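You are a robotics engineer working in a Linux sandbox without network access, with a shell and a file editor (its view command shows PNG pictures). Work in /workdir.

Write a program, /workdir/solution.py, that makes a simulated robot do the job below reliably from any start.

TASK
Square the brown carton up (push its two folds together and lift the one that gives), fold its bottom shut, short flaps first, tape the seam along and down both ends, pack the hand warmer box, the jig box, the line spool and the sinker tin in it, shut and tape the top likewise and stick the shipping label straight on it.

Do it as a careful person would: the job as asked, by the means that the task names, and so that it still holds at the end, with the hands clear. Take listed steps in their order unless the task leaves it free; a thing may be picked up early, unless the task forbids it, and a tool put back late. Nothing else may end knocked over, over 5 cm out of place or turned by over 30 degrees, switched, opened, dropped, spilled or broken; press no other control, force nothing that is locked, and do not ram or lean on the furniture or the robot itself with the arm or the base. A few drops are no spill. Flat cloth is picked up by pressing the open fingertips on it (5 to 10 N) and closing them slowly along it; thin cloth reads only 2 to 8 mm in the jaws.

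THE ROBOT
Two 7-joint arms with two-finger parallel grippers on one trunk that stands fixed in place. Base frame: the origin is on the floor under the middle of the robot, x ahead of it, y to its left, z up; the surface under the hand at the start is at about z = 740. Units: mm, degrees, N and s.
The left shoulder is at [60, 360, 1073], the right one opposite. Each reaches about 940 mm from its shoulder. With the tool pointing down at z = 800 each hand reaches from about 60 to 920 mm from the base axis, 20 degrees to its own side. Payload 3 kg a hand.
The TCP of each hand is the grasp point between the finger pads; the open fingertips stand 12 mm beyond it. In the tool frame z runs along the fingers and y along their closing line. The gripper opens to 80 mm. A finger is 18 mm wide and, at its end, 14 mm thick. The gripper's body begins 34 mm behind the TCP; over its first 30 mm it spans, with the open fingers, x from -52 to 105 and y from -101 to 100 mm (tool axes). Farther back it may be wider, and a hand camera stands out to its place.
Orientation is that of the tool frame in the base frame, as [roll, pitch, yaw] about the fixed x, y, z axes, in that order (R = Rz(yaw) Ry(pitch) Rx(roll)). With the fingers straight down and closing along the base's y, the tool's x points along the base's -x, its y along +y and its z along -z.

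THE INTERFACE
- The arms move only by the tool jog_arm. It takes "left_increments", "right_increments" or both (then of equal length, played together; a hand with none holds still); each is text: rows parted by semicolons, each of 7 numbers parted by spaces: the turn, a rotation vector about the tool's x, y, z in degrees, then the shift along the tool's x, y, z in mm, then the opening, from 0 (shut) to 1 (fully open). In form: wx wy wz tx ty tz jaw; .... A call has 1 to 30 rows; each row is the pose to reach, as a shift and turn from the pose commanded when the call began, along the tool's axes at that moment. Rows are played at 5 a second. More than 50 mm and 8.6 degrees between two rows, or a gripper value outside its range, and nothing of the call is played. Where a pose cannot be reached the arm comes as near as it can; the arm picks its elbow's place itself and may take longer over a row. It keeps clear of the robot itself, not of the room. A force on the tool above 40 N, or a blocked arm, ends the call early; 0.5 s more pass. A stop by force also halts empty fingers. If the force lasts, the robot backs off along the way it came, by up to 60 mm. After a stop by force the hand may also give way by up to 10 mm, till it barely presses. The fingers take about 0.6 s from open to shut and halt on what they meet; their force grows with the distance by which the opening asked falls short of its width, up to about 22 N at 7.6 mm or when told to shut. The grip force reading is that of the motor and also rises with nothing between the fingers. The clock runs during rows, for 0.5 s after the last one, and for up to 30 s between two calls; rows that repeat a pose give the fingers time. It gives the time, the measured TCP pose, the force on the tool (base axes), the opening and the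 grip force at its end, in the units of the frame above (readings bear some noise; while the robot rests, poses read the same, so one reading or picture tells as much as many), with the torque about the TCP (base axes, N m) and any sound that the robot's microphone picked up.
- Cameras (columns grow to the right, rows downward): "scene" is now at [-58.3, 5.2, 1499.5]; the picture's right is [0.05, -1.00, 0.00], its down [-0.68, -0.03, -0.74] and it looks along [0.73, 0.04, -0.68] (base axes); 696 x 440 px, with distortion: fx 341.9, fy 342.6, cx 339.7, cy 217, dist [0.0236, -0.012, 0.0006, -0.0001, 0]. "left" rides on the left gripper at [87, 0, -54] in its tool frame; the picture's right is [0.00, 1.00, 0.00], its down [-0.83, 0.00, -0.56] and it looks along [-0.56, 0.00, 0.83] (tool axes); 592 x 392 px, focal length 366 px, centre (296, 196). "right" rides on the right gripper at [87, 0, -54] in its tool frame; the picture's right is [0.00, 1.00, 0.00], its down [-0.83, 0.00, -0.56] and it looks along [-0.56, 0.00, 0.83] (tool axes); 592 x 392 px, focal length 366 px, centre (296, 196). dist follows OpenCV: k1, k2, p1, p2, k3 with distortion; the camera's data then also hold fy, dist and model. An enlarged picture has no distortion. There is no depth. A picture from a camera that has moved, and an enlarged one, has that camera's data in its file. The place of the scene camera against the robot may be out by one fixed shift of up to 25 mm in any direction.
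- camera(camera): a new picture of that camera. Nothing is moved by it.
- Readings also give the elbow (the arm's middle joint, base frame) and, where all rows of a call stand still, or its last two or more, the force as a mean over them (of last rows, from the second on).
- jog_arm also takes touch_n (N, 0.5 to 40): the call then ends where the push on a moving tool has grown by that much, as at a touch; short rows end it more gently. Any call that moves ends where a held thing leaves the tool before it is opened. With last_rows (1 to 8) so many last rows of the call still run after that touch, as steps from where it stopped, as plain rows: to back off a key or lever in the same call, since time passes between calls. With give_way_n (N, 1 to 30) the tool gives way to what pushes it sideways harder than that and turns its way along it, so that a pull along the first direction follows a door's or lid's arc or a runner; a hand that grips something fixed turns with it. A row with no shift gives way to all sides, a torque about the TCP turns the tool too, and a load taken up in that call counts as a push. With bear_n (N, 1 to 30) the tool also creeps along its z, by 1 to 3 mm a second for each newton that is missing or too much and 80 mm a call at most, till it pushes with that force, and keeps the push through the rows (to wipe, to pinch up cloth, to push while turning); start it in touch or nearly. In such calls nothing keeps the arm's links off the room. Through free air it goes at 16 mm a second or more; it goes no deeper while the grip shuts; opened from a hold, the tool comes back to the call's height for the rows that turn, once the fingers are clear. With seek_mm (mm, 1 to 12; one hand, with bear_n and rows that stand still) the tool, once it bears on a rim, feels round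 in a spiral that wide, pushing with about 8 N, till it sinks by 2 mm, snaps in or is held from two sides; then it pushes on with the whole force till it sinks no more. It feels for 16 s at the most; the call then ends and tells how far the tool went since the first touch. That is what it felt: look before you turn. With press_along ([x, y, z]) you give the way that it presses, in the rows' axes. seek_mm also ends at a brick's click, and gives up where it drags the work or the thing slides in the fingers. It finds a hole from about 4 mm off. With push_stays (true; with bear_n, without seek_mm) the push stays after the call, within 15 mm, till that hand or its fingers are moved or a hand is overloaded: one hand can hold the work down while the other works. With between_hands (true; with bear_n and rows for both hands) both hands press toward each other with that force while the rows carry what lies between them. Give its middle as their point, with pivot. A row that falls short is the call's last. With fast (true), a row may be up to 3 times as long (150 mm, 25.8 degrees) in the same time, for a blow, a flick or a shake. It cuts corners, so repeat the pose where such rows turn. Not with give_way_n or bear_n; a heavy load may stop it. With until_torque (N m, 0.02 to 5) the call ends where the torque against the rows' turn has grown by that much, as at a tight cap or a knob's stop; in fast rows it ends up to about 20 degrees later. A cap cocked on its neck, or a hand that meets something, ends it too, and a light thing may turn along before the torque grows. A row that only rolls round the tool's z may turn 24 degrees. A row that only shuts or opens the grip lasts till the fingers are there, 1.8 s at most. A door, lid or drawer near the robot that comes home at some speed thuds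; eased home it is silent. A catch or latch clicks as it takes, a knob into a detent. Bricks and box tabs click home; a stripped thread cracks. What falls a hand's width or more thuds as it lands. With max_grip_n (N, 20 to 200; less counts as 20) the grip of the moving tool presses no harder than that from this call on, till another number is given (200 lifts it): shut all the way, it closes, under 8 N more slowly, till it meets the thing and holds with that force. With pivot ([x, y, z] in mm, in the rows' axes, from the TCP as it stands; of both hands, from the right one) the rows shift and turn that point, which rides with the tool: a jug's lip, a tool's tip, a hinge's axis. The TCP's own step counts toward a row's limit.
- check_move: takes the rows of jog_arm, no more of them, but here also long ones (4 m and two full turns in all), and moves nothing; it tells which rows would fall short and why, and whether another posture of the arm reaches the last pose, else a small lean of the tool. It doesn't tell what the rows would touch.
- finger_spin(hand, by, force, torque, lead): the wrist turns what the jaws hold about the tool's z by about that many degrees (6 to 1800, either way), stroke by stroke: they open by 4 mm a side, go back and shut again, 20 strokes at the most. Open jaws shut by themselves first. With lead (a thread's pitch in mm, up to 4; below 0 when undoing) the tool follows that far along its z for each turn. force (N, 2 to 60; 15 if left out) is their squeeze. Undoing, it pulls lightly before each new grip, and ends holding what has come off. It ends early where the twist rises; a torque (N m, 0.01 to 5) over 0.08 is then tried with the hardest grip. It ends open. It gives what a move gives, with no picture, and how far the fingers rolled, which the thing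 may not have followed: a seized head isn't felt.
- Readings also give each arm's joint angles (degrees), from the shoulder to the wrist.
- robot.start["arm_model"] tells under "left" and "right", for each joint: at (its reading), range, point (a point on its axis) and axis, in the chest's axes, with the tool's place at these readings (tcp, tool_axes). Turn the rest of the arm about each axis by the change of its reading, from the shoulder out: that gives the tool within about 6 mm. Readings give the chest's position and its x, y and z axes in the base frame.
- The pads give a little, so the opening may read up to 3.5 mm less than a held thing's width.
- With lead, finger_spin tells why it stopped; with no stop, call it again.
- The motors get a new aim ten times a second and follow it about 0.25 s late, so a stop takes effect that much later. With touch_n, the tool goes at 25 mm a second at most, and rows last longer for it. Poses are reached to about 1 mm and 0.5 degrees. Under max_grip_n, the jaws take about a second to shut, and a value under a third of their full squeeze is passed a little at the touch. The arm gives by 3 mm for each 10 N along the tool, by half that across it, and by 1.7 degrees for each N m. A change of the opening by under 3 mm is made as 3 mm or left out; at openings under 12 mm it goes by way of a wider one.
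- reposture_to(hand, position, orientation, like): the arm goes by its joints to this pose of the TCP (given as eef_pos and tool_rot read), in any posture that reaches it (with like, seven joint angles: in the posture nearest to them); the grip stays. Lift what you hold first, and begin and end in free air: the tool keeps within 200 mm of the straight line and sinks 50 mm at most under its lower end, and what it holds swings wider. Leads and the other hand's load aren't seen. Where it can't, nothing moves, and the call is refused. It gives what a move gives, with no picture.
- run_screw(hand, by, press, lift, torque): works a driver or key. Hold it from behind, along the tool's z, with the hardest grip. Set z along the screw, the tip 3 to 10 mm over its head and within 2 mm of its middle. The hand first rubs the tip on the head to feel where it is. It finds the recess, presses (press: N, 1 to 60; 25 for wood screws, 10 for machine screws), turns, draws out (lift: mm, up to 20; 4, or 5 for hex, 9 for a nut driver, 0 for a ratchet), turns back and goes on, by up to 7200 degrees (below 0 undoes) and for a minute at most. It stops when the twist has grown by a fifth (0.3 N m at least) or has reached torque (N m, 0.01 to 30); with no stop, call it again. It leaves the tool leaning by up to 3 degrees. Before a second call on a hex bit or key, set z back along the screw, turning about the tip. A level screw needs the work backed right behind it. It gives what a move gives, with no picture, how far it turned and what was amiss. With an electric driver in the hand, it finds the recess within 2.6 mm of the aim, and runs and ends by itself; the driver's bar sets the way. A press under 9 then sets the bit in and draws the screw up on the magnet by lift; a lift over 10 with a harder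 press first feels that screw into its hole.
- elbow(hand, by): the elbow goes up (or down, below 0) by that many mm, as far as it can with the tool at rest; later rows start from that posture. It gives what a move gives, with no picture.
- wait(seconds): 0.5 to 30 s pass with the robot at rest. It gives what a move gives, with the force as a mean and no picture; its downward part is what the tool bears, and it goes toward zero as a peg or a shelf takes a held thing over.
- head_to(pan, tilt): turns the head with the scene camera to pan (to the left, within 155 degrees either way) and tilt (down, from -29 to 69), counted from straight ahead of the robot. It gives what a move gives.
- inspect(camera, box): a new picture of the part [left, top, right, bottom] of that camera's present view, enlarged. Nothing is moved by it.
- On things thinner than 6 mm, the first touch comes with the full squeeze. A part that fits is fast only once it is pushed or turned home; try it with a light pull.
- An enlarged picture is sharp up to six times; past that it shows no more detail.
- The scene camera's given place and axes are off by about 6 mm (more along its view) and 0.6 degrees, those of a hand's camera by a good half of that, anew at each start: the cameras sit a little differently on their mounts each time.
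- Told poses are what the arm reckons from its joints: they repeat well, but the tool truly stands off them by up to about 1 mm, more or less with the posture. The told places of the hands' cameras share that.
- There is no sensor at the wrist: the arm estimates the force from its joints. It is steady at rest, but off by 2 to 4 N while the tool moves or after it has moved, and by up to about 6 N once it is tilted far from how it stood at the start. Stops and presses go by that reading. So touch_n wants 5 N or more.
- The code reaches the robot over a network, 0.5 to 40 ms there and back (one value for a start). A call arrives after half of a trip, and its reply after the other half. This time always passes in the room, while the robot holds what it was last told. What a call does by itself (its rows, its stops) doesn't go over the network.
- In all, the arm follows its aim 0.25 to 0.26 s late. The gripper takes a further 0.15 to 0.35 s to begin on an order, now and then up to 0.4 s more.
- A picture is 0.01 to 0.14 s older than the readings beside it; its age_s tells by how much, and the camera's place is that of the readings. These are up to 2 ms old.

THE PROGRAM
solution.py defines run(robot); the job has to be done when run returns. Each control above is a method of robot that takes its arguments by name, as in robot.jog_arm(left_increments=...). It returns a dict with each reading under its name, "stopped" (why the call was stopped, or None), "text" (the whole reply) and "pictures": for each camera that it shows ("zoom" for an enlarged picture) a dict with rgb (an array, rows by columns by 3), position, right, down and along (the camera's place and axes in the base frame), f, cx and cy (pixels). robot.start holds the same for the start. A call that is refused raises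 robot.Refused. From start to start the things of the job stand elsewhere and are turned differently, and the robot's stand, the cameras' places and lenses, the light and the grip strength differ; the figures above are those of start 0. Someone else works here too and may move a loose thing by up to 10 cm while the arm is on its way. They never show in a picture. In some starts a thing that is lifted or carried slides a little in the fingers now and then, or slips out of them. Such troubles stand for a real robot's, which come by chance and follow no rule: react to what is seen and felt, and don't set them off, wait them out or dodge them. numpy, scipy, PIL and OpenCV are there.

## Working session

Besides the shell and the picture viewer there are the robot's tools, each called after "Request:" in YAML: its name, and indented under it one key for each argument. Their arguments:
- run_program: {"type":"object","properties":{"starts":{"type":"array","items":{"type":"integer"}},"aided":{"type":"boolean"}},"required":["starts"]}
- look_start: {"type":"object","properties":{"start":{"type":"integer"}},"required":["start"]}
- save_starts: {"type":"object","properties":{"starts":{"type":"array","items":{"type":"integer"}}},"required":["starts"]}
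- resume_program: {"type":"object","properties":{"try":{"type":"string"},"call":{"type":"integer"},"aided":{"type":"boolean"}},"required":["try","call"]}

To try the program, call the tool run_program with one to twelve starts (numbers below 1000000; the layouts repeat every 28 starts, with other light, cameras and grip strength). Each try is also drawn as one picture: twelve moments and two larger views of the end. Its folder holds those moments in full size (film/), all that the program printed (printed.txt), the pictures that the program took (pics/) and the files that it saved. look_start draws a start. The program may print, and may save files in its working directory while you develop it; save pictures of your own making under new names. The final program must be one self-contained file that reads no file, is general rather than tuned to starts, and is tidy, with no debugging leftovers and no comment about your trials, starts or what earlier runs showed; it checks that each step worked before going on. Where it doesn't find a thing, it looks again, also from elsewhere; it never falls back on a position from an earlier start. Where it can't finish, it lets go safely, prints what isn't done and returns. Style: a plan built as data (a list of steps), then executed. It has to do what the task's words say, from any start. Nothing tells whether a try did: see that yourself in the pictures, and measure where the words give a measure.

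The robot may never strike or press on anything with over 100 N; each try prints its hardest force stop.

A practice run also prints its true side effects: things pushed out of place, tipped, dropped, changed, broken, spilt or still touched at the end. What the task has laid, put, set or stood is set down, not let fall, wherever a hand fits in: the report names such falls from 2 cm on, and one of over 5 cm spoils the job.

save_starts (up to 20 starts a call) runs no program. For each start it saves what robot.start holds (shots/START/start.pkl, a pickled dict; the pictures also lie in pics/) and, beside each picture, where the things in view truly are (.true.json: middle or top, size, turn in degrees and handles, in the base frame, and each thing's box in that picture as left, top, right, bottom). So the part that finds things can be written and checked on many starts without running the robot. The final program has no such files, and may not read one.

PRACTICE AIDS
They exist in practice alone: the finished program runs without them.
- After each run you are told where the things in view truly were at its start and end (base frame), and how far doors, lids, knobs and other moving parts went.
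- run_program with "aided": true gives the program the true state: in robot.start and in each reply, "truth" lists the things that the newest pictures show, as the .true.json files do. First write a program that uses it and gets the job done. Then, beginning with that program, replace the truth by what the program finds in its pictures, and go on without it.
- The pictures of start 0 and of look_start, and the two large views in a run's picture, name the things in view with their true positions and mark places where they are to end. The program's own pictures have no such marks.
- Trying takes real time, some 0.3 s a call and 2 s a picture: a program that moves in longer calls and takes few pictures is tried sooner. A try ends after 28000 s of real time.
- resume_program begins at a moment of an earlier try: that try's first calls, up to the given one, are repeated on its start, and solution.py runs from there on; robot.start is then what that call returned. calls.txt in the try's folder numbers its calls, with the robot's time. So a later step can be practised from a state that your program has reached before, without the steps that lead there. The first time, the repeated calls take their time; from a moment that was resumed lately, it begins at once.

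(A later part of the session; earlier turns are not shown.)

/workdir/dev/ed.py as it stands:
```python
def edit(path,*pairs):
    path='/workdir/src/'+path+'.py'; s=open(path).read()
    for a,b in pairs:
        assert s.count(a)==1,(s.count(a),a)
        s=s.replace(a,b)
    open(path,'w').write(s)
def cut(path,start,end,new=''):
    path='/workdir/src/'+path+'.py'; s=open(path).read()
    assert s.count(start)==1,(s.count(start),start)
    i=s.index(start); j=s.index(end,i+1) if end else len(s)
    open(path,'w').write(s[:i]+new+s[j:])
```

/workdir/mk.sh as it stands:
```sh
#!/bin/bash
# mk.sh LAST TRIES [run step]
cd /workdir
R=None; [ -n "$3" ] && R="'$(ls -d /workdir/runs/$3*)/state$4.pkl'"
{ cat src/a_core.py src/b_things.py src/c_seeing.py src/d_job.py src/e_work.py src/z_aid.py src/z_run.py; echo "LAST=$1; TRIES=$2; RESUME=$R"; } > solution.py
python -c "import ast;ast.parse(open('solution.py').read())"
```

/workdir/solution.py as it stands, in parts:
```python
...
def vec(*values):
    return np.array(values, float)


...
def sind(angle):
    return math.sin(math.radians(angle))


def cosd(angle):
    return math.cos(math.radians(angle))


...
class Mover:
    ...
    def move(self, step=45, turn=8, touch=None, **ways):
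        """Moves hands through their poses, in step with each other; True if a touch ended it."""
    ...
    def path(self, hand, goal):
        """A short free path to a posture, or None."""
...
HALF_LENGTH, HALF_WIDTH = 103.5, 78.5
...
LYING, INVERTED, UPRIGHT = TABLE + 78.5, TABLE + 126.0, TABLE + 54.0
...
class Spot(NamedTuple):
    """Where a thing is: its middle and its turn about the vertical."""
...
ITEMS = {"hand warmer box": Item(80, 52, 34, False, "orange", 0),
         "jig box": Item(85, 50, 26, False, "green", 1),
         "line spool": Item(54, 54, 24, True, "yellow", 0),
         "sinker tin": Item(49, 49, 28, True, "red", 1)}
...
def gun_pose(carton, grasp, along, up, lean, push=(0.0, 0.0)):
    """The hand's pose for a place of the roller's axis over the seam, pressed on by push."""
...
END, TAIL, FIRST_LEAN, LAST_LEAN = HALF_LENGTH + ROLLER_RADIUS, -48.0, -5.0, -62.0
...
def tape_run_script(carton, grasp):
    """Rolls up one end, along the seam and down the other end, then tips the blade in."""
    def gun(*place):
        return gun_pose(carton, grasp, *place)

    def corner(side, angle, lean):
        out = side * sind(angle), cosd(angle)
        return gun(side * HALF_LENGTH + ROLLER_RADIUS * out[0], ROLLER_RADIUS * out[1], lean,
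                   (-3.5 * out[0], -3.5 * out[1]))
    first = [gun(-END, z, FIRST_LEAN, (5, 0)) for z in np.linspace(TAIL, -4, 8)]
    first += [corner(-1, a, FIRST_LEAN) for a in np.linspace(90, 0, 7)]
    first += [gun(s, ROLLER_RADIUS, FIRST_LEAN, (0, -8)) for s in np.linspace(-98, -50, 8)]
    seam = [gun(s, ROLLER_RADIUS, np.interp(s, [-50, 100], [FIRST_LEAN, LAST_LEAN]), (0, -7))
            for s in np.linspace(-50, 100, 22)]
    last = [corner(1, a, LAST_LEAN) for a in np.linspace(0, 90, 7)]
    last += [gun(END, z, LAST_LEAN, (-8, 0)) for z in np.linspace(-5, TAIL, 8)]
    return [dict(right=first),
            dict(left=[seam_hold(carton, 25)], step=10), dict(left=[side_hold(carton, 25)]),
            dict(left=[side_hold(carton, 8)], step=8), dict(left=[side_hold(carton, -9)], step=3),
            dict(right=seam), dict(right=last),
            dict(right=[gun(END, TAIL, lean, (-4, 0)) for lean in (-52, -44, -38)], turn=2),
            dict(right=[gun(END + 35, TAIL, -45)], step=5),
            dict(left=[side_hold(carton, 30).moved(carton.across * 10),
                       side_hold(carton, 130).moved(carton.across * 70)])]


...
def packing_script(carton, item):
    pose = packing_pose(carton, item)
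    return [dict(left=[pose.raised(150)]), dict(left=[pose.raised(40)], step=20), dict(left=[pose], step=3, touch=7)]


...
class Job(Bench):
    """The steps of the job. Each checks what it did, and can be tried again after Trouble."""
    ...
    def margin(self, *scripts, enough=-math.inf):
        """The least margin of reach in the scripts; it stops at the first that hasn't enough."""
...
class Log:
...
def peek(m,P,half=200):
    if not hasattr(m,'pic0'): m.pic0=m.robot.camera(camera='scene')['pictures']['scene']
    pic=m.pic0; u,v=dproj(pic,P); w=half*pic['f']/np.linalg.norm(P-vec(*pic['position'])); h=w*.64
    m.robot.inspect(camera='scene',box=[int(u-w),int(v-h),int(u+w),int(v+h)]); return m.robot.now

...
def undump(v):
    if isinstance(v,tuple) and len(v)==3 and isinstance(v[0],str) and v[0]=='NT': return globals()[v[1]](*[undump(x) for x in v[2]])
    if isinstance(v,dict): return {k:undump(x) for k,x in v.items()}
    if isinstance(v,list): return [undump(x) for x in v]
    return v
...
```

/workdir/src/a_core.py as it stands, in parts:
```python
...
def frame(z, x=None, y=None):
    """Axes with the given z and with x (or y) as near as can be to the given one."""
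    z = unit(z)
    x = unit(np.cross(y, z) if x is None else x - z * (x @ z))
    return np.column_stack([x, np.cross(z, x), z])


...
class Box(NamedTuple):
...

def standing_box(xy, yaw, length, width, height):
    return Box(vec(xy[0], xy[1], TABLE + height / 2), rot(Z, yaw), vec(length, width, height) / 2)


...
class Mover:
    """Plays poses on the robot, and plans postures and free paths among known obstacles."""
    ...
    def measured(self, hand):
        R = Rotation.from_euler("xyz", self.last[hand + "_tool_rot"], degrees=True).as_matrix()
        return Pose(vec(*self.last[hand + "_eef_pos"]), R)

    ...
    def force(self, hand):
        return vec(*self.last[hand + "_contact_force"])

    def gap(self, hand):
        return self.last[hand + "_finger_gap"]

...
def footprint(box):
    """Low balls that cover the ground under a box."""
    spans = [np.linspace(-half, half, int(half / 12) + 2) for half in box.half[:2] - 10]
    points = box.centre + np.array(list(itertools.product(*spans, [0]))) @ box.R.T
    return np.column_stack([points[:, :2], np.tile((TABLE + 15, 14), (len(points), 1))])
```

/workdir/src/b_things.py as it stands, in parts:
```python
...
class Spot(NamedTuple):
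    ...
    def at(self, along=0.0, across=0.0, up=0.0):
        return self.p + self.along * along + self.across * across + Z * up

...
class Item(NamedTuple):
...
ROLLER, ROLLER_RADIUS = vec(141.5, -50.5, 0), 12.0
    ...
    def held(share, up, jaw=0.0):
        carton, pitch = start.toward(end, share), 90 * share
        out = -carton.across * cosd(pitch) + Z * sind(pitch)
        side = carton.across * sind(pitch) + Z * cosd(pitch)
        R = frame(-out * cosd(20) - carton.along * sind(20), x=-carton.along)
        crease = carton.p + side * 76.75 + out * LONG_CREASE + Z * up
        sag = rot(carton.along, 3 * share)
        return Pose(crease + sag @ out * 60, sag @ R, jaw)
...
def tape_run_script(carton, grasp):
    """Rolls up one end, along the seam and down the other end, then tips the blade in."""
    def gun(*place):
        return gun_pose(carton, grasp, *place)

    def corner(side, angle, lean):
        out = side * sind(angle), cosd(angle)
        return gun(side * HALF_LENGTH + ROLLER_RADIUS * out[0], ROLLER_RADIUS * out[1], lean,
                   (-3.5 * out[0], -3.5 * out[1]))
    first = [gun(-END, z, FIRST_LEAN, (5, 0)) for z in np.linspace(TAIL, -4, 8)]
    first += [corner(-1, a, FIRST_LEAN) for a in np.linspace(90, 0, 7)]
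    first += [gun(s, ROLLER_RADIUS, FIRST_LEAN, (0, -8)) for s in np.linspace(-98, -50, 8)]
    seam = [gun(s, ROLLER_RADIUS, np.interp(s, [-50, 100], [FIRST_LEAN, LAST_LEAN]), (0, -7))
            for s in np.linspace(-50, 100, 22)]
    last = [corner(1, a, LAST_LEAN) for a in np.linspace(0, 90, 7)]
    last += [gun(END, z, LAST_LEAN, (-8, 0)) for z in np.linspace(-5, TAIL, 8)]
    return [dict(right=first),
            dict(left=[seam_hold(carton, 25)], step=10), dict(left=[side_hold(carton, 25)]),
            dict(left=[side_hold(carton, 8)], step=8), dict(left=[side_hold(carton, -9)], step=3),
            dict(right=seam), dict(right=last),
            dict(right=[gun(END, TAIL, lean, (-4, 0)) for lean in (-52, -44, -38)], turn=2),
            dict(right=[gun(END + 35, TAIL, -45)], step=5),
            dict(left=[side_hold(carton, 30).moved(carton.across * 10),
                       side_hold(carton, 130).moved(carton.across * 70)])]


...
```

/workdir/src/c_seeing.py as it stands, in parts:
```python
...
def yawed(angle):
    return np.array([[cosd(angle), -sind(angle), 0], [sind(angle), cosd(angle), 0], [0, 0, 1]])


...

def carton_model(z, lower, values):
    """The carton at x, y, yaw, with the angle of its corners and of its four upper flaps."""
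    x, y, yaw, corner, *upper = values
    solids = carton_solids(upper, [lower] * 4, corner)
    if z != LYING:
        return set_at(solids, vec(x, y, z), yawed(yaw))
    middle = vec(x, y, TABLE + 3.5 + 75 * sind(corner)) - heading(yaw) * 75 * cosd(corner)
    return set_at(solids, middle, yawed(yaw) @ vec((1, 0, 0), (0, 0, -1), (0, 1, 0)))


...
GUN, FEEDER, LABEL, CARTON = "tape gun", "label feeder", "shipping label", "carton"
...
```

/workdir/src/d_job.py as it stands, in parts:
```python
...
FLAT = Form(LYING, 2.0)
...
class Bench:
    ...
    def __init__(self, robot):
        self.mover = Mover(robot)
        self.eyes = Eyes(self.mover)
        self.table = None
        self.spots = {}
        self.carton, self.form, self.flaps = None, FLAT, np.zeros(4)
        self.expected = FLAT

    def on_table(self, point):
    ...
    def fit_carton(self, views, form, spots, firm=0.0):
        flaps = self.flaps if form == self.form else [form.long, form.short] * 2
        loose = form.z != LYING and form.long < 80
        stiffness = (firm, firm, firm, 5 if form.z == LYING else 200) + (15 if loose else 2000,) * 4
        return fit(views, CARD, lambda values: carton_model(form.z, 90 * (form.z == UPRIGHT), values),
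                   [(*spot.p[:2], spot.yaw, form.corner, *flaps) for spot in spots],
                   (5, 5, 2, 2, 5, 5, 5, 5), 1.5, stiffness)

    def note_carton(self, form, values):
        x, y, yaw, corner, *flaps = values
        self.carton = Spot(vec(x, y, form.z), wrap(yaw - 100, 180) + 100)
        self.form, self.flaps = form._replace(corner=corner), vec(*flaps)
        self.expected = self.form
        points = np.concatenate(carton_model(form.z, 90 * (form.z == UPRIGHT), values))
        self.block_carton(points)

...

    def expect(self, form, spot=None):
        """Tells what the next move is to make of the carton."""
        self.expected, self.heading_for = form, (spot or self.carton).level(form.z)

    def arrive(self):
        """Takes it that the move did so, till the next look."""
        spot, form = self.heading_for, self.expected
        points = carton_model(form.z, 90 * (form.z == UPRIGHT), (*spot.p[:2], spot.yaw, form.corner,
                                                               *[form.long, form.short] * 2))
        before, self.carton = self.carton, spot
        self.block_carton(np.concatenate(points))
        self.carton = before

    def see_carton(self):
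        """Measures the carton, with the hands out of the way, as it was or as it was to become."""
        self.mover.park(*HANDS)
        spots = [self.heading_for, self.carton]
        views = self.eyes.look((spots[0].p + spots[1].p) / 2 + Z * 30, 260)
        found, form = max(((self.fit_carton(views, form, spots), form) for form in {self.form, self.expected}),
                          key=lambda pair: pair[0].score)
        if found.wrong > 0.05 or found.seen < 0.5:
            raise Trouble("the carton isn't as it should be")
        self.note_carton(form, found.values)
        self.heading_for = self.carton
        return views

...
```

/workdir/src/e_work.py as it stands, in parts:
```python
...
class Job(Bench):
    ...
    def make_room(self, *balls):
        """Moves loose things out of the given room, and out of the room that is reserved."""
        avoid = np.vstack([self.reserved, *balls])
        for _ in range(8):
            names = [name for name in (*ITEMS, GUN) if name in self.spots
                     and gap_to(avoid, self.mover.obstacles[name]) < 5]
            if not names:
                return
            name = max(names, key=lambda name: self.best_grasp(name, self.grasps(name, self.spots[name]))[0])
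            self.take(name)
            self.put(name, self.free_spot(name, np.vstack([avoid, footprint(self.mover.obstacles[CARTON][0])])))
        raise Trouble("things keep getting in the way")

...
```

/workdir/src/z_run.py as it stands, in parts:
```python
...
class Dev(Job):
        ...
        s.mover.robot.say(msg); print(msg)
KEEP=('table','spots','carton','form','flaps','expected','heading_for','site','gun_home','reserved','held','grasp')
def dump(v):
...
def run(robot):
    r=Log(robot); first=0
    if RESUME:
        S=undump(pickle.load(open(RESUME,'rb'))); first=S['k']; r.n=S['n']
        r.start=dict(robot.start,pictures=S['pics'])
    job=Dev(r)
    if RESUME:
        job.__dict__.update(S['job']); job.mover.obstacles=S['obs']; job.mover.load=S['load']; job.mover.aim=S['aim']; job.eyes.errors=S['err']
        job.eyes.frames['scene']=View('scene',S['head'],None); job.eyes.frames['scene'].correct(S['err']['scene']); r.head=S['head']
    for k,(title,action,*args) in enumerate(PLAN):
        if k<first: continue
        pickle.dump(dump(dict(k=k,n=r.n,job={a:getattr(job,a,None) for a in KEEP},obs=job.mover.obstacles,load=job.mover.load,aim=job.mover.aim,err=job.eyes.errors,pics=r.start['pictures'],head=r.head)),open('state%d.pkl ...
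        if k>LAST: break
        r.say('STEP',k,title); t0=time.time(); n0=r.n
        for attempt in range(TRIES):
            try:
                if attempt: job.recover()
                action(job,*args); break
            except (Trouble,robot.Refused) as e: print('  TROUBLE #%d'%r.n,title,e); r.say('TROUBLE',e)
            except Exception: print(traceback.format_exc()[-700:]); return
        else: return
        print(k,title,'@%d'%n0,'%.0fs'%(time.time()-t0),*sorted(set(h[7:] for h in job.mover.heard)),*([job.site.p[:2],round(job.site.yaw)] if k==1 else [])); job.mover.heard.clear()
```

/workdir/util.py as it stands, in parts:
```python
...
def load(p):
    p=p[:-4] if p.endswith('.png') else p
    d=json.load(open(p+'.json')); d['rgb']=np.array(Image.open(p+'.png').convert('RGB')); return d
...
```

View /workdir/pics/m.png

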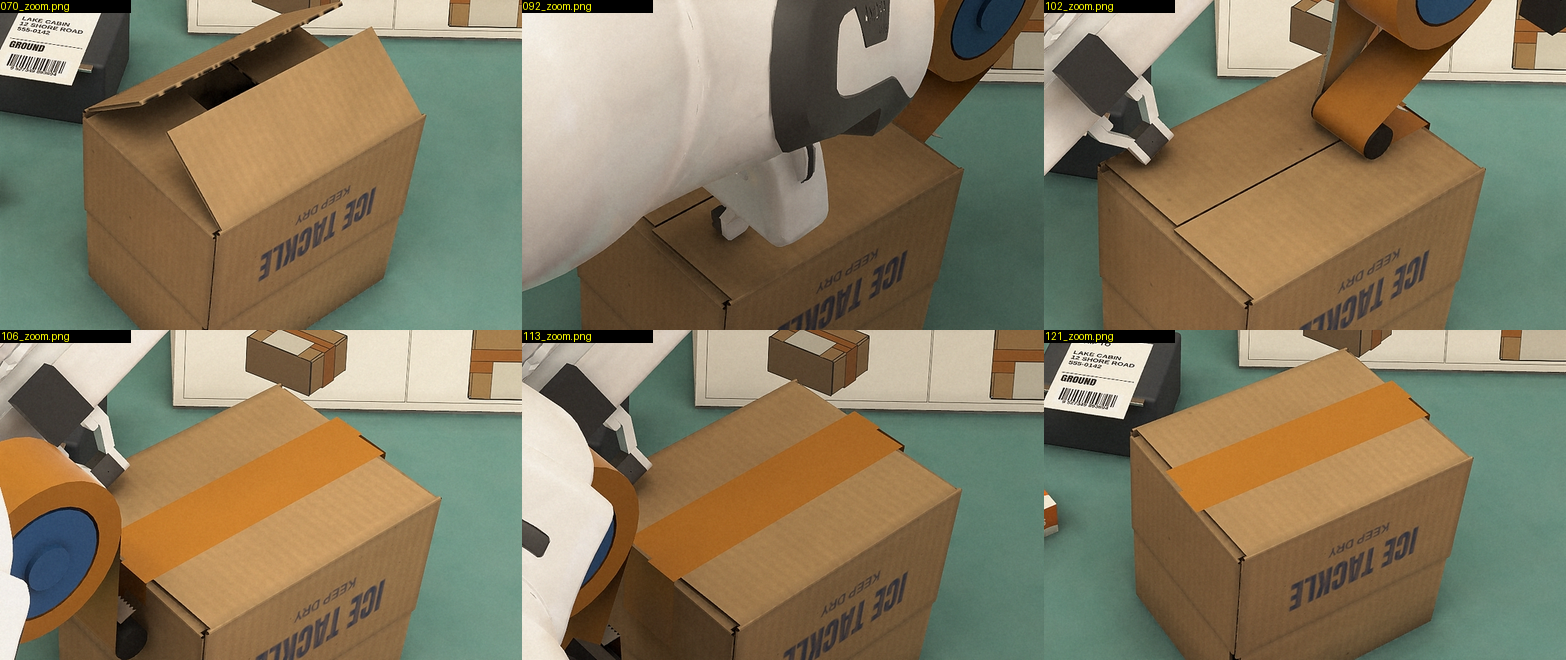

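```bash
cd /workdir/runs; cat 042_start6/printed.txt | cut -c1-160; grep -n "ROLLER *=\|class Gun\|class G\|^G *=" -A6 042_start6/solution.py | head -40; sed -n '154,156p' 052_start6/calls.txt; cat 047_start6/printed.txt | cut -c1-200
```

```text
travel r 35 gap -23/-26 0 [  46.   18.    6.  139. -101.   87.   67.]
down t66 L 500,330,1100 F0,3,-1 T-34,-12,7 g60/0 R 703,-41,978 F1,2,3 T-7,-3,-12 g3/41
[635.47982534 -82.74798177] 128.0
travel r 44 gap 34/25 1 [ -9.  40.  22.  71.   3.  80. -29.]
travel l 40 gap -51/-54 0 [-55. -22.  86. 134.  49.  38.  35.]
travel l 52 gap -35/-38 0 [ 24.  33.  -1.  85.  33.  45. -47.]
travel r 45 gap -6/-9 0 [ -66.  -15.   73.  129.   47.   73. -147.]
long t123 L 683,-35,928 F1,5,2 T-32,-22,15 g80/0 R 589,-130,926 F-2,-1,6 T4,6,5 g79/0
[635.79391101 -82.66605096] 130.0
travel r 27 gap 119/25 0 [ -65.   45.   49.  116.  -76.   13. -147.]
travel l -40 gap -65/-68 0 [-90. -38. 114. 100.  43.  61. -39.]
hold t172 L 597,-36,932 F0,1,12 T-5,8,16 g47/0 R 703,-482,1027 F1,2,-6 T-5,30,-17 g22/41
travel r 14 gap 63/25 0 [-65.  55.  85. 110. -64.  16.   1.]
wall ro -115.3 -42.7 F -3.9 -5.7 L 2 12 rip bbf=90.3 bw=91.6 c=577,-132,866/-50/90 fbf=90.3 in=636,-82,911/-50 lbf=90 ltf=1.1 lw=88.4 rbf=90 rw=88.4 [-49.  34. 
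up ro -114.9 -3.1 F -2.3 -3.8 L 2 12 rip
corner ro -104.5 11.3 F 1.2 -5.0 L 1 11
top ro -50.4 11.6 F 1.4 2.7 L 1 11 rip
moved ro -49.6 11.7 F 1.1 2.5 L 4 8 bbf=90.3 btf=1.1 bw=91.6 c=577,-131,866/-50/90 fbf=90.3 in=636,-82,911/-50 lbf=90 ltf=1.1 lw=88.4 rbf=90 [-59.  29.  74. 122
end ro 105.6 6.9 F 5.4 -0.6 L -1 7 rip, rip, rip, rip
corner ro 112.5 2.4 F 0.6 -5.0 L 0 7
down ro 114.7 -45.9 F 4.1 -4.5 L 1 8 rip bbf=90.3 btf=1.1 bw=91.6 c=578,-132,866/-50/90 fbf=90.3 in=636,-82,911/-50 lbf=90 lw=88.4 rbf=90 [128.  69. -66. 125.  
-50 ro 113.0 -46.3 F 3.8 -5.9 L -0 8 rip
-42 ro 113.3 -46.6 F 4.3 -5.3 L 0 8 snap
-36 ro 115.2 -46.4 F 5.1 -2.5 L 0 8
-30 ro 116.8 -47.0 F 7.0 -3.1 L -1 8
off ro 150.6 -48.3 F 2.7 -5.6 L -0 9 bbf=90.3 bw=91.6 c=584,-134,867/-48/90 fbf=90.3 in=640,-82,911/-48 lbf=90 lw=88.4 rbf=90 [123.  45. -62. 129.  65. -23. -52
SHORT right [ 450.  127. 1137.] [ 452.  124. 1113.] 0.2 [138.9, 61.7, -85.1, 127.9, 70.6, 1.4, -50.8] 
away ro 166.1 35.3 F 0.8 -4.7 L -0 10
147:ROLLER=A(141.5,-50.5,0)
148-def gunR(phi,n,t):
149-    """gun axes for surface normal n (into the surface) and travel t"""
150-    x=n*cd(phi)+t*sd(phi); z=np.cross(t,n)
151-    return np.column_stack([x,np.cross(z,x),z])
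152-LIM=np.array([[-164,164],[-99,99],[-164,164],[6,174],[-164,164],[-33,179],[-209,119]],float)
153-def _r(axis,a):
--
295:class Gun:
296-    def __init__(s,tilt,T): s.T=A(*T); s.R=frame([sd(tilt),0,-cd(tilt)],y=-Y)
297-    def tool(s,o,R): return o+R@s.T,R@s.R
298-    def at(s,p,psi,t):
299-        """tool pose with the roller's axis at p; psi: lean of the gun from the vertical toward the travel t"""
300-        R=gunR(psi,-Z,t); return s.tool(p-R@ROLLER,R)
301-
--
379:G=Gun(32,(-48,-16,8)); GUNLOAD=gun_balls(-G.R.T@G.T,G.R.T)
380-FEEDER=(A(876,85,778),rot(Z,-100),A(60,60,38))
381-def cbox(W,a,z): return (A(W[0],W[1],(740+z)/2),rot(Z,a),A(104,79,(z-740)/2))
382-def find(b,P):
383-    T=truth(zoom_at(b,P,200)); c=T['brown carton']; a=(c['yaw']+180)%180; f=np.cross(rot(Z,a)@X,Z)
384-    o=A(*c['centre'])[:2]; k=np.sign((A(*P)[:2]-o)@f[:2]); return o+f[:2]*76.75*k,a
385-def stand(b,o0,a0,W,a1,zc):
154 307.8 s jog_arm
155 311.1 s jog_arm
156 314.2 s jog_arm
touch #8 L 685,-10,754 F-2,1,-1 g59.8 R 685,-333,768 F1,1,0 g80.1
[ 0.         13.69146801  0.        ]
carton [ 692. -128.] 83.0 in=648,-122,818/-97
stood #29 L 430,560,1130 F-1,0,-1 g59.8 R 708,-38,1047 F-2,2,0 g32.2
carton [639. -78.] 124.0 in=639,-78,911/-56
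wall #71 L 602,-25,932 F-2,3,12 g47.2 R 704,-188,1064 F4,-1,-5 g22.0 rip
-0.23071849568378866
 #72 L 602,-25,932 F-1,1,10 g47.6 R 670,-140,1122 F2,2,1 g22.0 rip, rip, rip
 #73 L 602,-24,958 F-0,0,-1 g47.9 R 670,-140,1122 F2,3,2 g22.0
 #74 L 652,15,964 F-1,2,-0 g0.0 R 669,-140,1122 F1,3,3 g22.0
 #75 L 652,15,947 F1,1,-0 g0.0 R 669,-140,1122 F1,3,3 g22.0
 #76 L 653,16,936 F-4,6,13 g0.0 R 669,-140,1122 F1,3,2 g22.0
 #77 L 653,16,936 F-3,5,12 g0.0 R 488,130,1045 F1,7,2 g22.0 rip, rip, rip, rip
 #78 L 653,15,936 F-1,4,14 g0.0 R 484,136,993 F-0,6,-5 g22.0
 #79 L 653,15,936 F-1,3,13 g0.0 R 518,85,1044 F-1,8,-3 g22.0 snap
 #80 L 653,15,936 F-1,3,13 g0.0 R 486,133,1029 F4,4,-4 g22.0
 #81 L 711,54,1069 F1,3,-1 g0.0 R 487,133,1029 F2,3,-4 g22.0
carton [639. -78.] 124.0 in=639,-78,911/-56
carton [641. -82.] 122.0 in=641,-82,748/-58
up #127 L 430,560,1130 F-1,1,1 g31.8 R 430,-560,1130 F1,0,-1 g32.2
```

```bash
cd /workdir; cat >> src/z_run.py <<'E'
_play=Mover.play
def _p(s,rows,touch):
    r=_play(s,rows,touch); j=getattr(s,'job',None)
    if j and j.held['right']==GUN and 'right' in rows and GUNLOG:
        c=j.carton; f=lambda h:(h.p+h.R@j.grasp.R.T@(ROLLER-j.grasp.p)-c.at(up=53))@np.column_stack([c.along,c.across,Z])
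        F=s.force('right')@np.column_stack([c.along,c.across,Z])
        if np.linalg.norm(f(s.aim['right']))<170: print('   ro',f(s.measured('right')).round(1),'aim',f(s.aim['right']).round(1),'F',F.round(1),'g',s.gap('right'),*[l[7:] for l in s.last['text'].split('\n') if l.startswith('heard')])
    return r
Mover.play=_p
GUNLOG=True
E
python - <<'E'
exec(open('/workdir/dev/ed.py').read())
edit('z_run',("    job=Dev(r)\n","    job=Dev(r); job.mover.job=job\n"))
edit('b_things',("dict(right=seam), dict(right=last),","dict(right=seam[:15]), dict(right=seam[15:]), dict(right=last[:4]),dict(right=last[4:7]),dict(right=last[7:10]),dict(right=last[10:]),"))
E
./mk.sh 6 1 052_start6 6
```

```text
(no output)
```

Request:
resume_program:
  try: "052_start6"
  call: 125
  aided: true

```text
start 6: the program ran to its end; ended at 346 s after 56 calls; force stops 0; side effects: none; picture: runs/053_start6/film.png
truly, at the start (base frame, mm): hand warmer box middle [706.0, 147.0, 757.0], turned -56.0 degrees; brown carton inside top [655.0, -125.0, 818.0], turned -90.0 degrees; jig box middle [605.0, 282.0, 753.0], turned 141.0 degrees; line spool middle [577.0, 178.0, 752.0], turned -171.0 degrees; sinker tin middle [710.0, 272.0, 754.0], turned -8.0 degrees; shipping label middle [851.0, 89.0, 815.0], turned -100.0 degrees; brown carton back bottom flap middle [611.0, -275.0, 751.0], turned to 0.0 degrees (shut 90.0, open 0.0); brown carton front bottom flap middle [611.0, -125.0, 742.0], turned to 0.0 degrees (shut 90.0, open 0.0); brown carton left bottom flap middle [615.0, -100.0, 748.0], turned to 0.0 degrees (shut 90.0, open 0.0); brown carton back wall middle [700.0, -275.0, 751.0], turned to 178.0 degrees (shut 90.0, open 0.0); brown carton left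 wall middle [700.0, -100.0, 748.0], turned to 2.0 degrees (shut 90.0, open 0.0); brown carton back top flap middle [789.0, -275.0, 751.0], turned to 0.0 degrees (shut 90.0, open 0.0); brown carton left top flap middle [785.0, -100.0, 748.0], turned to 0.0 degrees (shut 90.0, open 0.0); brown carton front top flap middle [789.0, -125.0, 742.0], turned to 0.0 degrees (shut 90.0, open 0.0); blue tape gun middle [749.0, -461.0, 769.0], turned 6.0 degrees
truly, at the end (base frame, mm): brown carton middle [567.0, -92.0, 866.0], turned -58.0 degrees; hand warmer box middle [822.0, 278.0, 757.0], turned 0.0 degrees; brown carton inside top [632.0, -51.0, 911.0], turned -58.0 degrees; jig box middle [605.0, 282.0, 753.0], turned 141.0 degrees; line spool middle [577.0, 178.0, 752.0], turned -171.0 degrees; sinker tin middle [710.0, 272.0, 754.0], turned -8.0 degrees; shipping label middle [851.0, 90.0, 815.0], turned -101.0 degrees
truly, parts that move: brown carton back bottom flap turns from 90 (shut) to 0 (open) degrees: 0 at the start, -2.9 to 90.3 on the way, 90.3 at the end; brown carton front bottom flap turns from 90 (shut) to 0 (open) degrees: 0 at the start, 0 to 90.3 on the way, 90.3 at the end; brown carton left bottom flap turns from 90 (shut) to 0 (open) degrees: 0 at the start, 0 to 143.4 on the way, 90 at the end; brown carton back wall turns from 90 (shut) to 0 (open) degrees: 178 at the start, 45 to 178 on the way, 91.8 at the end; brown carton left wall turns from 90 (shut) to 0 (open) degrees: 2 at the start, 2 to 135.1 on the way, 88.2 at the end; brown carton back top flap turns from 90 (shut) to 0 (open) degrees: 0 at the start, -8.1 to 1.7 on the way, 1.7 at the end; brown carton left top flap turns from 90 (shut) to 0 (open) degrees: 0 at the start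, 0 to 13.1 on the way, 1.1 at the end; brown carton front top flap turns from 90 (shut) to 0 (open) degrees: 0 at the start, 0 to 1 on the way, 0.3 at the end
   ro [-133.7   -0.3  -47.6] aim [-133.5    0.   -48. ] F [ 1.9  3.5 -4.9] g 22.0
   ro [-115.1    0.2  -47.5] aim [-107.6   -0.   -47.5] F [-3.6  3.4 -5.6] g 22.0 rip
   ro [-50.6  -0.8  11.4] aim [-50.3  -0.4  10.2] F [1.1 2.3 2. ] g 22.0 rip, rip
   ro [51.6 -0.4 11. ] aim [54.  -0.3  8.1] F [1.  4.3 2.8] g 22.0 rip, rip
   ro [100.9  -0.7  10.8] aim [104.2  -0.2   5.6] F [2.6 3.3 1.6] g 22.0 rip
   ro [113.4  -0.8   5.8] aim [112.2  -0.2   7.6] F [ 2.2  3.  -4. ] g 22.0
   ro [115.1  -0.2   0.4] aim [ 1.137e+02 -1.000e-01  1.900e+00] F [ 2.   4.2 -4.9] g 22.0
   ro [115.6  -0.9 -16.1] aim [110.9  -0.3 -13. ] F [ 6.   3.3 -3.5] g 22.0 rip
   ro [115.5  -0.8 -46.8] aim [110.9  -0.3 -43.7] F [ 4.8  3.2 -4.5] g 22.0 rip
   ro [117.1  -1.  -47.4] aim [ 1.117e+02 -1.000e-01 -4.620e+01] F [ 5.9  4.1 -5.1] g 22.0 snap
   ro [151.8  -0.2 -48.2] aim [150.9   0.  -48. ] F [ 0.9  3.7 -5.1] g 22.0
  C 633 -53 122 92 90 90 90 90 err [ 1.2 -2. ] -0.5 in=632,-51,911/-58
6 tape the bottom @125 67s rip rip, rip snap
```

```bash
cd /workdir; cat > dev/crop.py <<'E'
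import sys,glob
from PIL import Image,ImageEnhance
# crop.py run idx... (negative = from the end); centre crops, brightened
fs=sorted(glob.glob('/workdir/runs/%s*/pics/*.png'%sys.argv[1])); ks=[int(a) for a in sys.argv[2:]]
W=Image.new('RGB',(400*len(ks),400))
for n,k in enumerate(ks):
    i=Image.open(fs[k]).convert('RGB'); w,h=i.size; s=int(h*.42); print(fs[k].split('/')[-1],end=' ')
    W.paste(ImageEnhance.Brightness(i.crop((w//2-s,h//2-s-10,w//2+s,h//2+s-10)).resize((400,400),Image.LANCZOS)).enhance(1.4),(400*n,0))
W.save('/workdir/pics/m.png')
E
python dev/crop.py 053 -3 -2 -1
```

```text
212_zoom.png 213_zoom.png 214_zoom.png 
```

View /workdir/pics/m.png

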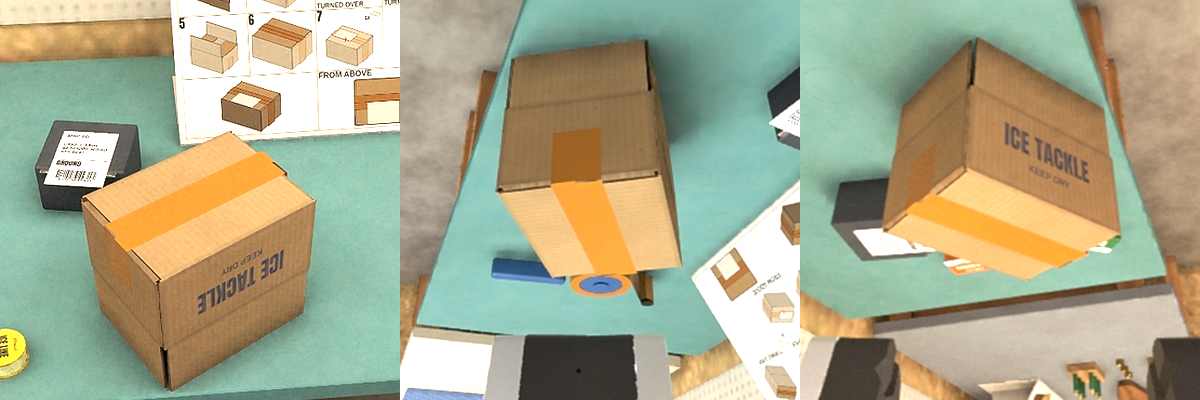

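```bash
cd /workdir/runs; grep jog 053_start6/log.txt | sed -n '16,26p' | cut -c1-170
```

```text
152 t299 jog l6 q-35,63,69,98,-16,53,-130 | L 650,40,936 F-2,3,14 g0 R 659,-115,1122 F1,3,2 g22 | 
153 t303 jog r15 q-28,27,83,124,-114,58,67 | L 651,40,936 F-0,3,13 g0 R 542,77,1089 F3,3,3 g22 | heard: rip, rip
154 t305 jog r7 q5,34,65,117,-119,81,58 | L 651,40,936 F-0,1,13 g0 R 492,160,1043 F2,4,2 g22 | heard: rip
155 t306 jog r4 q5,36,67,116,-119,82,58 | L 651,40,936 F-0,3,13 g0 R 488,167,1044 F1,3,-4 g22 | 
156 t307 jog r3 q6,36,66,116,-119,82,59 | L 651,40,936 F-0,3,13 g0 R 487,169,1038 F2,4,-5 g22 | 
157 t308 jog r3 q6,38,65,116,-120,82,60 | L 651,40,936 F-0,3,13 g0 R 487,168,1024 F-0,7,-4 g22 | heard: rip
158 t310 jog r5 q9,40,62,116,-122,83,63 | L 651,40,936 F-0,2,13 g0 R 487,168,993 F0,6,-4 g22 | heard: rip
159 t313 jog r14 q-16,34,76,122,-117,62,75 | L 651,40,936 F2,2,14 g0 R 518,116,1043 F0,7,-5 g22 | heard: snap
160 t316 jog r13 q-1,38,70,117,-118,73,70 | L 651,40,936 F2,2,14 g0 R 489,166,1028 F3,3,-5 g22 | 
161 t318 jog l4 q-32,59,73,78,-12,73,-129 | L 709,76,1069 F-0,3,0 g0 R 489,166,1028 F2,3,-5 g22 | 
171 t336 jog r5 q-64,58,48,110,-95,16,-137 | L 466,383,1199 F-1,1,-1 g0 R 703,-484,807 F0,4,-5 g22 | 
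```

```bash
cd /workdir; cat > src/x6.py <<'E'
def run(robot):
    r=Log(robot); S=undump(pickle.load(open(RESUME,'rb'))); r.start=dict(robot.start,pictures=S['pics'])
    job=Dev(r); m=job.mover; m.job=job; job.__dict__.update(S['job']); job.held['right']=GUN
    c=job.carton._replace(p=job.carton.at(0.4))
    gun=lambda *p: gun_pose(c,job.grasp,*p)
    def corner(angle,F):
        out=sind(angle),cosd(angle)
        return gun(HALF_LENGTH+12*out[0],12*out[1],LAST_LEAN,(-F*out[0],-F*out[1]))
    m.aim['right']=gun(100,12,LAST_LEAN,(0,-7))
    m.move(right=[corner(a,8) for a in np.linspace(0,90,7)]+[gun(END,z,LAST_LEAN,(-8,0)) for z in np.linspace(-5,TAIL,8)])
    m.move(right=[gun(END,z,LAST_LEAN,(-8,0)) for z in np.linspace(TAIL,-5,8)])
    m.move(right=[gun(END,z,LAST_LEAN,(-8,0)) for z in np.linspace(-5,TAIL,8)])
    peek(m,c.at(100,0,40),120)
E
./mk.sh 6 1 052_start6 6; cat src/x6.py >> solution.py
```

```text
(no output)
```

Request:
resume_program:
  try: "052_start6"
  call: 153
  aided: true

```text
start 6: the program ran to its end; ended at 312 s after 5 calls; force stops 0; side effects: parcel back bottom is still touched; parcel gun is still touched; picture: runs/054_start6/film.png
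truly, at the start (base frame, mm): hand warmer box middle [706.0, 147.0, 757.0], turned -56.0 degrees; brown carton inside top [655.0, -125.0, 818.0], turned -90.0 degrees; jig box middle [605.0, 282.0, 753.0], turned 141.0 degrees; line spool middle [577.0, 178.0, 752.0], turned -171.0 degrees; sinker tin middle [710.0, 272.0, 754.0], turned -8.0 degrees; shipping label middle [851.0, 89.0, 815.0], turned -100.0 degrees; brown carton back bottom flap middle [611.0, -275.0, 751.0], turned to 0.0 degrees (shut 90.0, open 0.0); brown carton front bottom flap middle [611.0, -125.0, 742.0], turned to 0.0 degrees (shut 90.0, open 0.0); brown carton left bottom flap middle [615.0, -100.0, 748.0], turned to 0.0 degrees (shut 90.0, open 0.0); brown carton back wall middle [700.0, -275.0, 751.0], turned to 178.0 degrees (shut 90.0, open 0.0); brown carton left wall middle [700.0, -100.0, 748.0], turned to 2.0 degrees (shut 90.0, open 0.0); brown carton back top flap middle [789.0, -275.0, 751.0], turned to 0.0 degrees (shut 90.0, open 0.0); brown carton left top flap middle [785.0, -100.0, 748.0], turned to 0.0 degrees (shut 90.0, open 0.0); brown carton front top flap middle [789.0, -125.0, 742.0], turned to 0.0 degrees (shut 90.0, open 0.0); blue tape gun middle [749.0, -461.0, 769.0], turned 6.0 degrees
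truly, at the end (base frame, mm): brown carton middle [567.0, -93.0, 866.0], turned -58.0 degrees; hand warmer box middle [822.0, 278.0, 757.0], turned 0.0 degrees; brown carton inside top [632.0, -52.0, 911.0], turned -58.0 degrees; jig box middle [605.0, 282.0, 753.0], turned 141.0 degrees; line spool middle [577.0, 178.0, 752.0], turned -171.0 degrees; sinker tin middle [710.0, 272.0, 754.0], turned -8.0 degrees; shipping label middle [851.0, 90.0, 815.0], turned -101.0 degrees; brown carton left bottom flap middle [598.0, -1.0, 913.0], turned to 90.0 degrees (shut 90.0, open 0.0); blue tape gun middle [521.0, 129.0, 985.0], turned -58.0 degrees; brown carton back bottom flap middle [667.0, -35.0, 917.0], turned to 90.3 degrees (shut 90.0, open 0.0); brown carton back wall middle [699.0, -15.0, 866.0], turned to 91.8 degrees (shut 90.0, open 0.0); brown carton left wall middle [579.0, 32.0, 866.0], turned to 88.2 degrees (shut 90.0, open 0.0); brown carton front bottom flap middle [599.0, -73.0, 917.0], turned to 90.3 degrees (shut 90.0, open 0.0); brown carton right bottom flap middle [668.0, -107.0, 913.0], turned to 90.0 degrees (shut 90.0, open 0.0); brown carton left top flap middle [579.0, 31.0, 781.0], turned to 1.1 degrees (shut 90.0, open 0.0); brown carton back top flap middle [699.0, -16.0, 778.0], turned to 1.2 degrees (shut 90.0, open 0.0)
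truly, parts that move: brown carton back bottom flap turns from 90 (shut) to 0 (open) degrees: 0 at the start, 0 to 90.3 on the way, 90.3 at the end; brown carton front bottom flap turns from 90 (shut) to 0 (open) degrees: 0 at the start, 0 to 90.3 on the way, 90.3 at the end; brown carton left bottom flap turns from 90 (shut) to 0 (open) degrees: 0 at the start, 0 to 90 on the way, 90 at the end; brown carton back wall turns from 90 (shut) to 0 (open) degrees: 178 at the start, 91.8 to 178 on the way, 91.8 at the end; brown carton left wall turns from 90 (shut) to 0 (open) degrees: 2 at the start, 2 to 88.2 on the way, 88.2 at the end; brown carton back top flap turns from 90 (shut) to 0 (open) degrees: 0 at the start, 0 to 1.2 on the way, 1.2 at the end; brown carton left top flap turns from 90 (shut) to 0 (open) degrees: 0 at the start, 0 to 1.1 on the way, 1.1 at the end; brown carton front top flap turns from 90 (shut) to 0 (open) degrees: 0 at the start, 0 to 1.3 on the way, 1.3 at the end
   ro [114.8  -0.  -46.7] aim [110.8  -0.3 -43.7] F [ 4.1  2.9 -4.4] g 22.0 rip
   ro [114.6  -0.3  -3.8] aim [110.8  -0.3  -0.7] F [ 5.8  3.8 -5.3] g 22.0
   ro [114.4   0.4 -46.5] aim [110.8  -0.3 -43.7] F [ 4.6  3.5 -4.8] g 22.0
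```

```bash
cd /workdir; python dev/crop.py 054 -1
```

```text
190_zoom.png 
```

View /workdir/pics/m.png

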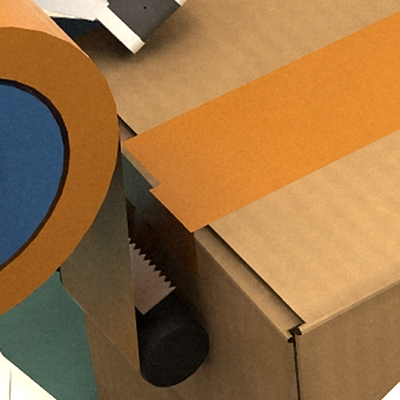

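```bash
cd /workdir; python - <<'E'
exec(open('/workdir/dev/ed.py').read())
edit('b_things',("dict(right=seam[:15]), dict(right=seam[15:]), dict(right=last[:4]),dict(right=last[4:7]),dict(right=last[7:10]),dict(right=last[10:]),","dict(right=seam), dict(right=last[:4]), dict(right=last[4:8]), dict(right=last[8:]),"),
("(-3.5 * out[0], -3.5 * out[1]))","(-7 * out[0], -7 * out[1]))"),
("return [dict(right=first),","return [dict(right=first[:8]), dict(right=first[8:]),"))
E
./mk.sh 99 1; cat dev/p0.py | head -40; cat > dev/st.py <<'E'
import sys,glob; sys.path.insert(0,'/workdir')
exec(open('/workdir/solution.py').read())
class Fake:
    Refused=Exception
    def __init__(s,start): s.start=start; s.now={}
    def say(s,*a): pass
def load(run,k):
    S=undump(pickle.load(open(glob.glob('/workdir/runs/%s*/state%d.pkl'%(run,k))[0],'rb')))
    st=pickle.load(open('/workdir/shots/6/start.pkl','rb')); st['pictures']=S['pics']
    job=Job(Fake(st)); job.__dict__.update(S['job']); job.mover.obstacles=S['obs']; job.eyes.errors=S['err']
    return job
def pic(f):
    import json; from PIL import Image
    d=json.load(open(f[:-4]+'.json')); d['rgb']=np.array(Image.open(f).convert('RGB')); return d
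E
python - <<'E'
exec(open('/workdir/dev/st.py').read())
job=load('052',12); print(job.carton)
for xy in ((560,-60),(633,-55),(680,-60),(600,-130)):
  for yaw in (108,112,116,120,124,128):
    c=Spot(vec(*xy,UPRIGHT),yaw)
    print(xy,yaw,[round(job.margin(packing_script(c,it))) for it in ITEMS.values()])
E
```

```text
import pickle,json,sys,time
exec(''.join(open('/workdir/src/%s.py'%f).read() for f in ('a_core','b_things','c_seeing')))
from PIL import Image
def survey(s,run='051'):
    D=pickle.load(open(f'/workdir/runs/{run}_start{s}/survey.pkl','rb')); T={}
    for c,p,t in D:
        for x in t: T[x['name']]=x
    return [View(c,p,None) for c,p,t in D],T,D
PAL=dict(table=(0,90,90),card=(160,110,60),amber=(255,170,0),orange=(255,100,0),red=(255,0,0),yellow=(255,255,0),green=(0,220,0),blue=(0,0,255),white=(255,255,255),dark=(0,0,0))
def paint(v):
    im=np.full(v.hsv.shape,(200,0,200),np.uint8)
    for k,c in PAL.items(): im[v.mask(k)]=c
    return im
def overlay(rgb,v,solids,col=(255,0,255)):
    m=np.zeros(rgb.shape[:2],np.uint8)
    for s in solids: cv2.fillConvexPoly(m,cv2.convexHull(np.int32((v.project(s)-.5)*16)),255,8,4)
    e=(m>0)&(cv2.erode(m,np.ones((3,3),np.uint8))==0); rgb=rgb.copy(); rgb[e]=col; return rgb
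def grid(ims,cols,path='/workdir/pics/m.png',w=592,h=380):
    ims=[cv2.resize(i,(w,h),interpolation=cv2.INTER_AREA) for i in ims]
    while len(ims)%cols: ims.append(ims[0]*0)
    Image.fromarray(np.vstack([np.hstack(ims[i:i+cols]) for i in range(0,len(ims),cols)])).save(path)
OWN={"hand warmer box":"orange","jig box":"green","line spool":"yellow","sinker tin":"red"}
def things(T):
    out={}
    for n,it in ITEMS.items(): out[n]=(item_solids(it),Looks((OWN[n],)),T[n]['centre'][:2]+[TABLE+it.height/2],T[n]['yaw'],it.round)
    out['gun']=(GUN_SOLIDS,Looks(('blue',),('table','amber')),T['blue tape gun']['centre'],T['blue tape gun']['yaw'],False)
    out['label']=(LABEL_SOLIDS,Looks(('white',),('table','dark')),T['shipping label']['centre'],T['shipping label']['yaw']+90,False)
    out['carton']=(set_at(carton_solids([0]*4,[0]*4,2),np.zeros(3),rot(X,90)),Looks(('card',)),T['brown carton']['centre'][:2]+[LYING],T['brown carton']['yaw']+180,False)
    return out
def fitthing(views,th,grain=1.0):
    so,lk,p,yaw,rd=th
    if rd: return fit(views,lk,lambda v:set_at(so,vec(v[0],v[1],p[2]),np.eye(3)),[p[:2]],[5,5],grain)
    return fit(views,lk,lambda v:set_at(so,vec(v[0],v[1],p[2]),yawed(v[2])),[[*p[:2],yaw]],[5,5,3],grain)
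def calib(V,th,use):
    S=[]
    for i in use:
        for n,t in th.items():
            pts=np.concatenate(set_at(t[0],vec(*t[2]),yawed(t[3])))
            if np.mean([V[i].shows(q) for q in pts[::3]])<.7: continue
            f=fitthing([V[i]],t)
Spot(p=array([632.63234265, -55.20173456, 794.        ]), yaw=np.float64(116.15606166489049))
(560, -60) 108 [-5, -13, -13, -9]
(560, -60) 112 [-5, -13, -13, -9]
(560, -60) 116 [-5, -13, -13, -9]
(560, -60) 120 [-5, -13, -13, -9]
(560, -60) 124 [-5, -13, -13, -9]
(560, -60) 128 [-5, -13, -13, -9]
(633, -55) 108 [-5, -13, -13, -9]
(633, -55) 112 [-5, -13, -13, -9]
(633, -55) 116 [-5, -13, -13, -9]
(633, -55) 120 [-5, -13, -13, -9]
(633, -55) 124 [-5, -13, -13, -9]
(633, -55) 128 [-5, -13, -13, -9]
(680, -60) 108 [-5, -13, -13, -9]
(680, -60) 112 [-5, -13, -13, -9]
(680, -60) 116 [-5, -13, -13, -9]
(680, -60) 120 [-5, -13, -13, -9]
(680, -60) 124 [-5, -13, -13, -9]
(680, -60) 128 [-5, -13, -13, -9]
(600, -130) 108 [-5, -13, -13, -9]
(600, -130) 112 [-5, -13, -13, -9]
(600, -130) 116 [-5, -13, -13, -9]
(600, -130) 120 [-5, -13, -13, -9]
(600, -130) 124 [-5, -13, -13, -9]
(600, -130) 128 [-5, -13, -13, -9]
```

```bash
cd /workdir; python - <<'E'
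exec(open('/workdir/dev/ed.py').read())
edit('a_core',("def standing_box(xy,",'''def box_round(points, R):
    low, high = (points @ R).min(0), (points @ R).max(0)
    return Box(R @ (low + high) / 2, R, (high - low) / 2)


def standing_box(xy,'''))
cut('d_job',"        points = np.concatenate(carton_model(form.z, 90 * (form.z == UPRIGHT), values))","    def expect(",'''        self.block_carton(form.z, values)

    def block_carton(self, z, values):
        """Keeps the arms off the carton; between spread flaps they may come down to its rim."""
        solids = carton_model(z, values)
        self.extent = box_round(np.concatenate(solids), yawed(values[2]))
        flaps = [box_round(flap, frame(flap[2] - flap[0], x=flap[1] - flap[0])) for flap in solids[1::3]]
        walls = box_round(np.concatenate(solids[::3]), yawed(values[2]))
        self.mover.obstacles[CARTON] = [walls, *flaps] if max(values[4:]) < -20 else [self.extent]

''')
cut('d_job',"        points = carton_model(form.z, 90 * (form.z == UPRIGHT), (*spot.p","    def see_carton",'''        self.block_carton(form.z, (*spot.p[:2], spot.yaw, form.corner, *[form.long, form.short] * 2))

''')
edit('d_job',("carton_model(form.z, 90 * (form.z == UPRIGHT), values)","carton_model(form.z, values)"),
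("self.expected = FLAT\n","self.expected, self.heading_for, self.extent = FLAT, None, None\n"))
edit('c_seeing',("def carton_model(z, lower, values):","def carton_model(z, values):"),("[lower] * 4, corner)","[90 * (z == UPRIGHT)] * 4, corner)"))
edit('e_work',("footprint(self.mover.obstacles[CARTON][0])","footprint(self.extent)"))
edit('z_run',("'held','grasp')","'held','grasp','extent')"),("        job.eyes.frames['scene']=View","        if job.carton: job.block_carton(job.form.z,(*job.carton.p[:2],job.carton.yaw,job.form.corner,*job.flaps))\n        job.eyes.frames['scene']=View"),("GUNLOG=True","GUNLOG=False"))
E
./mk.sh 99 1 052_start6 12; python - <<'E'
exec(open('/workdir/dev/st.py').read())
job=load('052',12)
for xy in ((560,-60),(633,-55),(680,-60),(600,-130)):
  for yaw in (108,116,124):
    c=Spot(vec(*xy,UPRIGHT),yaw); job.block_carton(UPRIGHT,(*xy,yaw,90,*job.flaps))
    print(xy,yaw,[round(job.margin(packing_script(c,it))) for it in ITEMS.values()])
E
grep -n "STEP 12" -B1 -A1 runs/052_start6/log.txt | cut -c1-60
```

```text
(560, -60) 108 [43, 35, 35, 39]
(560, -60) 116 [43, 34, 34, 39]
(560, -60) 124 [43, 32, 31, 39]
(633, -55) 108 [43, 35, 35, 39]
(633, -55) 116 [43, 31, 34, 39]
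(633, -55) 124 [40, 27, 31, 39]
(680, -60) 108 [31, 31, 17, 33]
(680, -60) 116 [26, 27, 22, 39]
(680, -60) 124 [21, 24, 27, 39]
(600, -130) 108 [36, 30, 33, 39]
(600, -130) 116 [32, 25, 31, 39]
(600, -130) 124 [27, 20, 28, 39]
329-#   C 633 -55 116 89 -52 -48 -52 -47 err [ 0.6 -3.6] 0.2
330:# STEP 12 pack the jig box
331-288 t522 jog l4 q25,-36,-29,133,2,73,-71 | L 467,383,119
```

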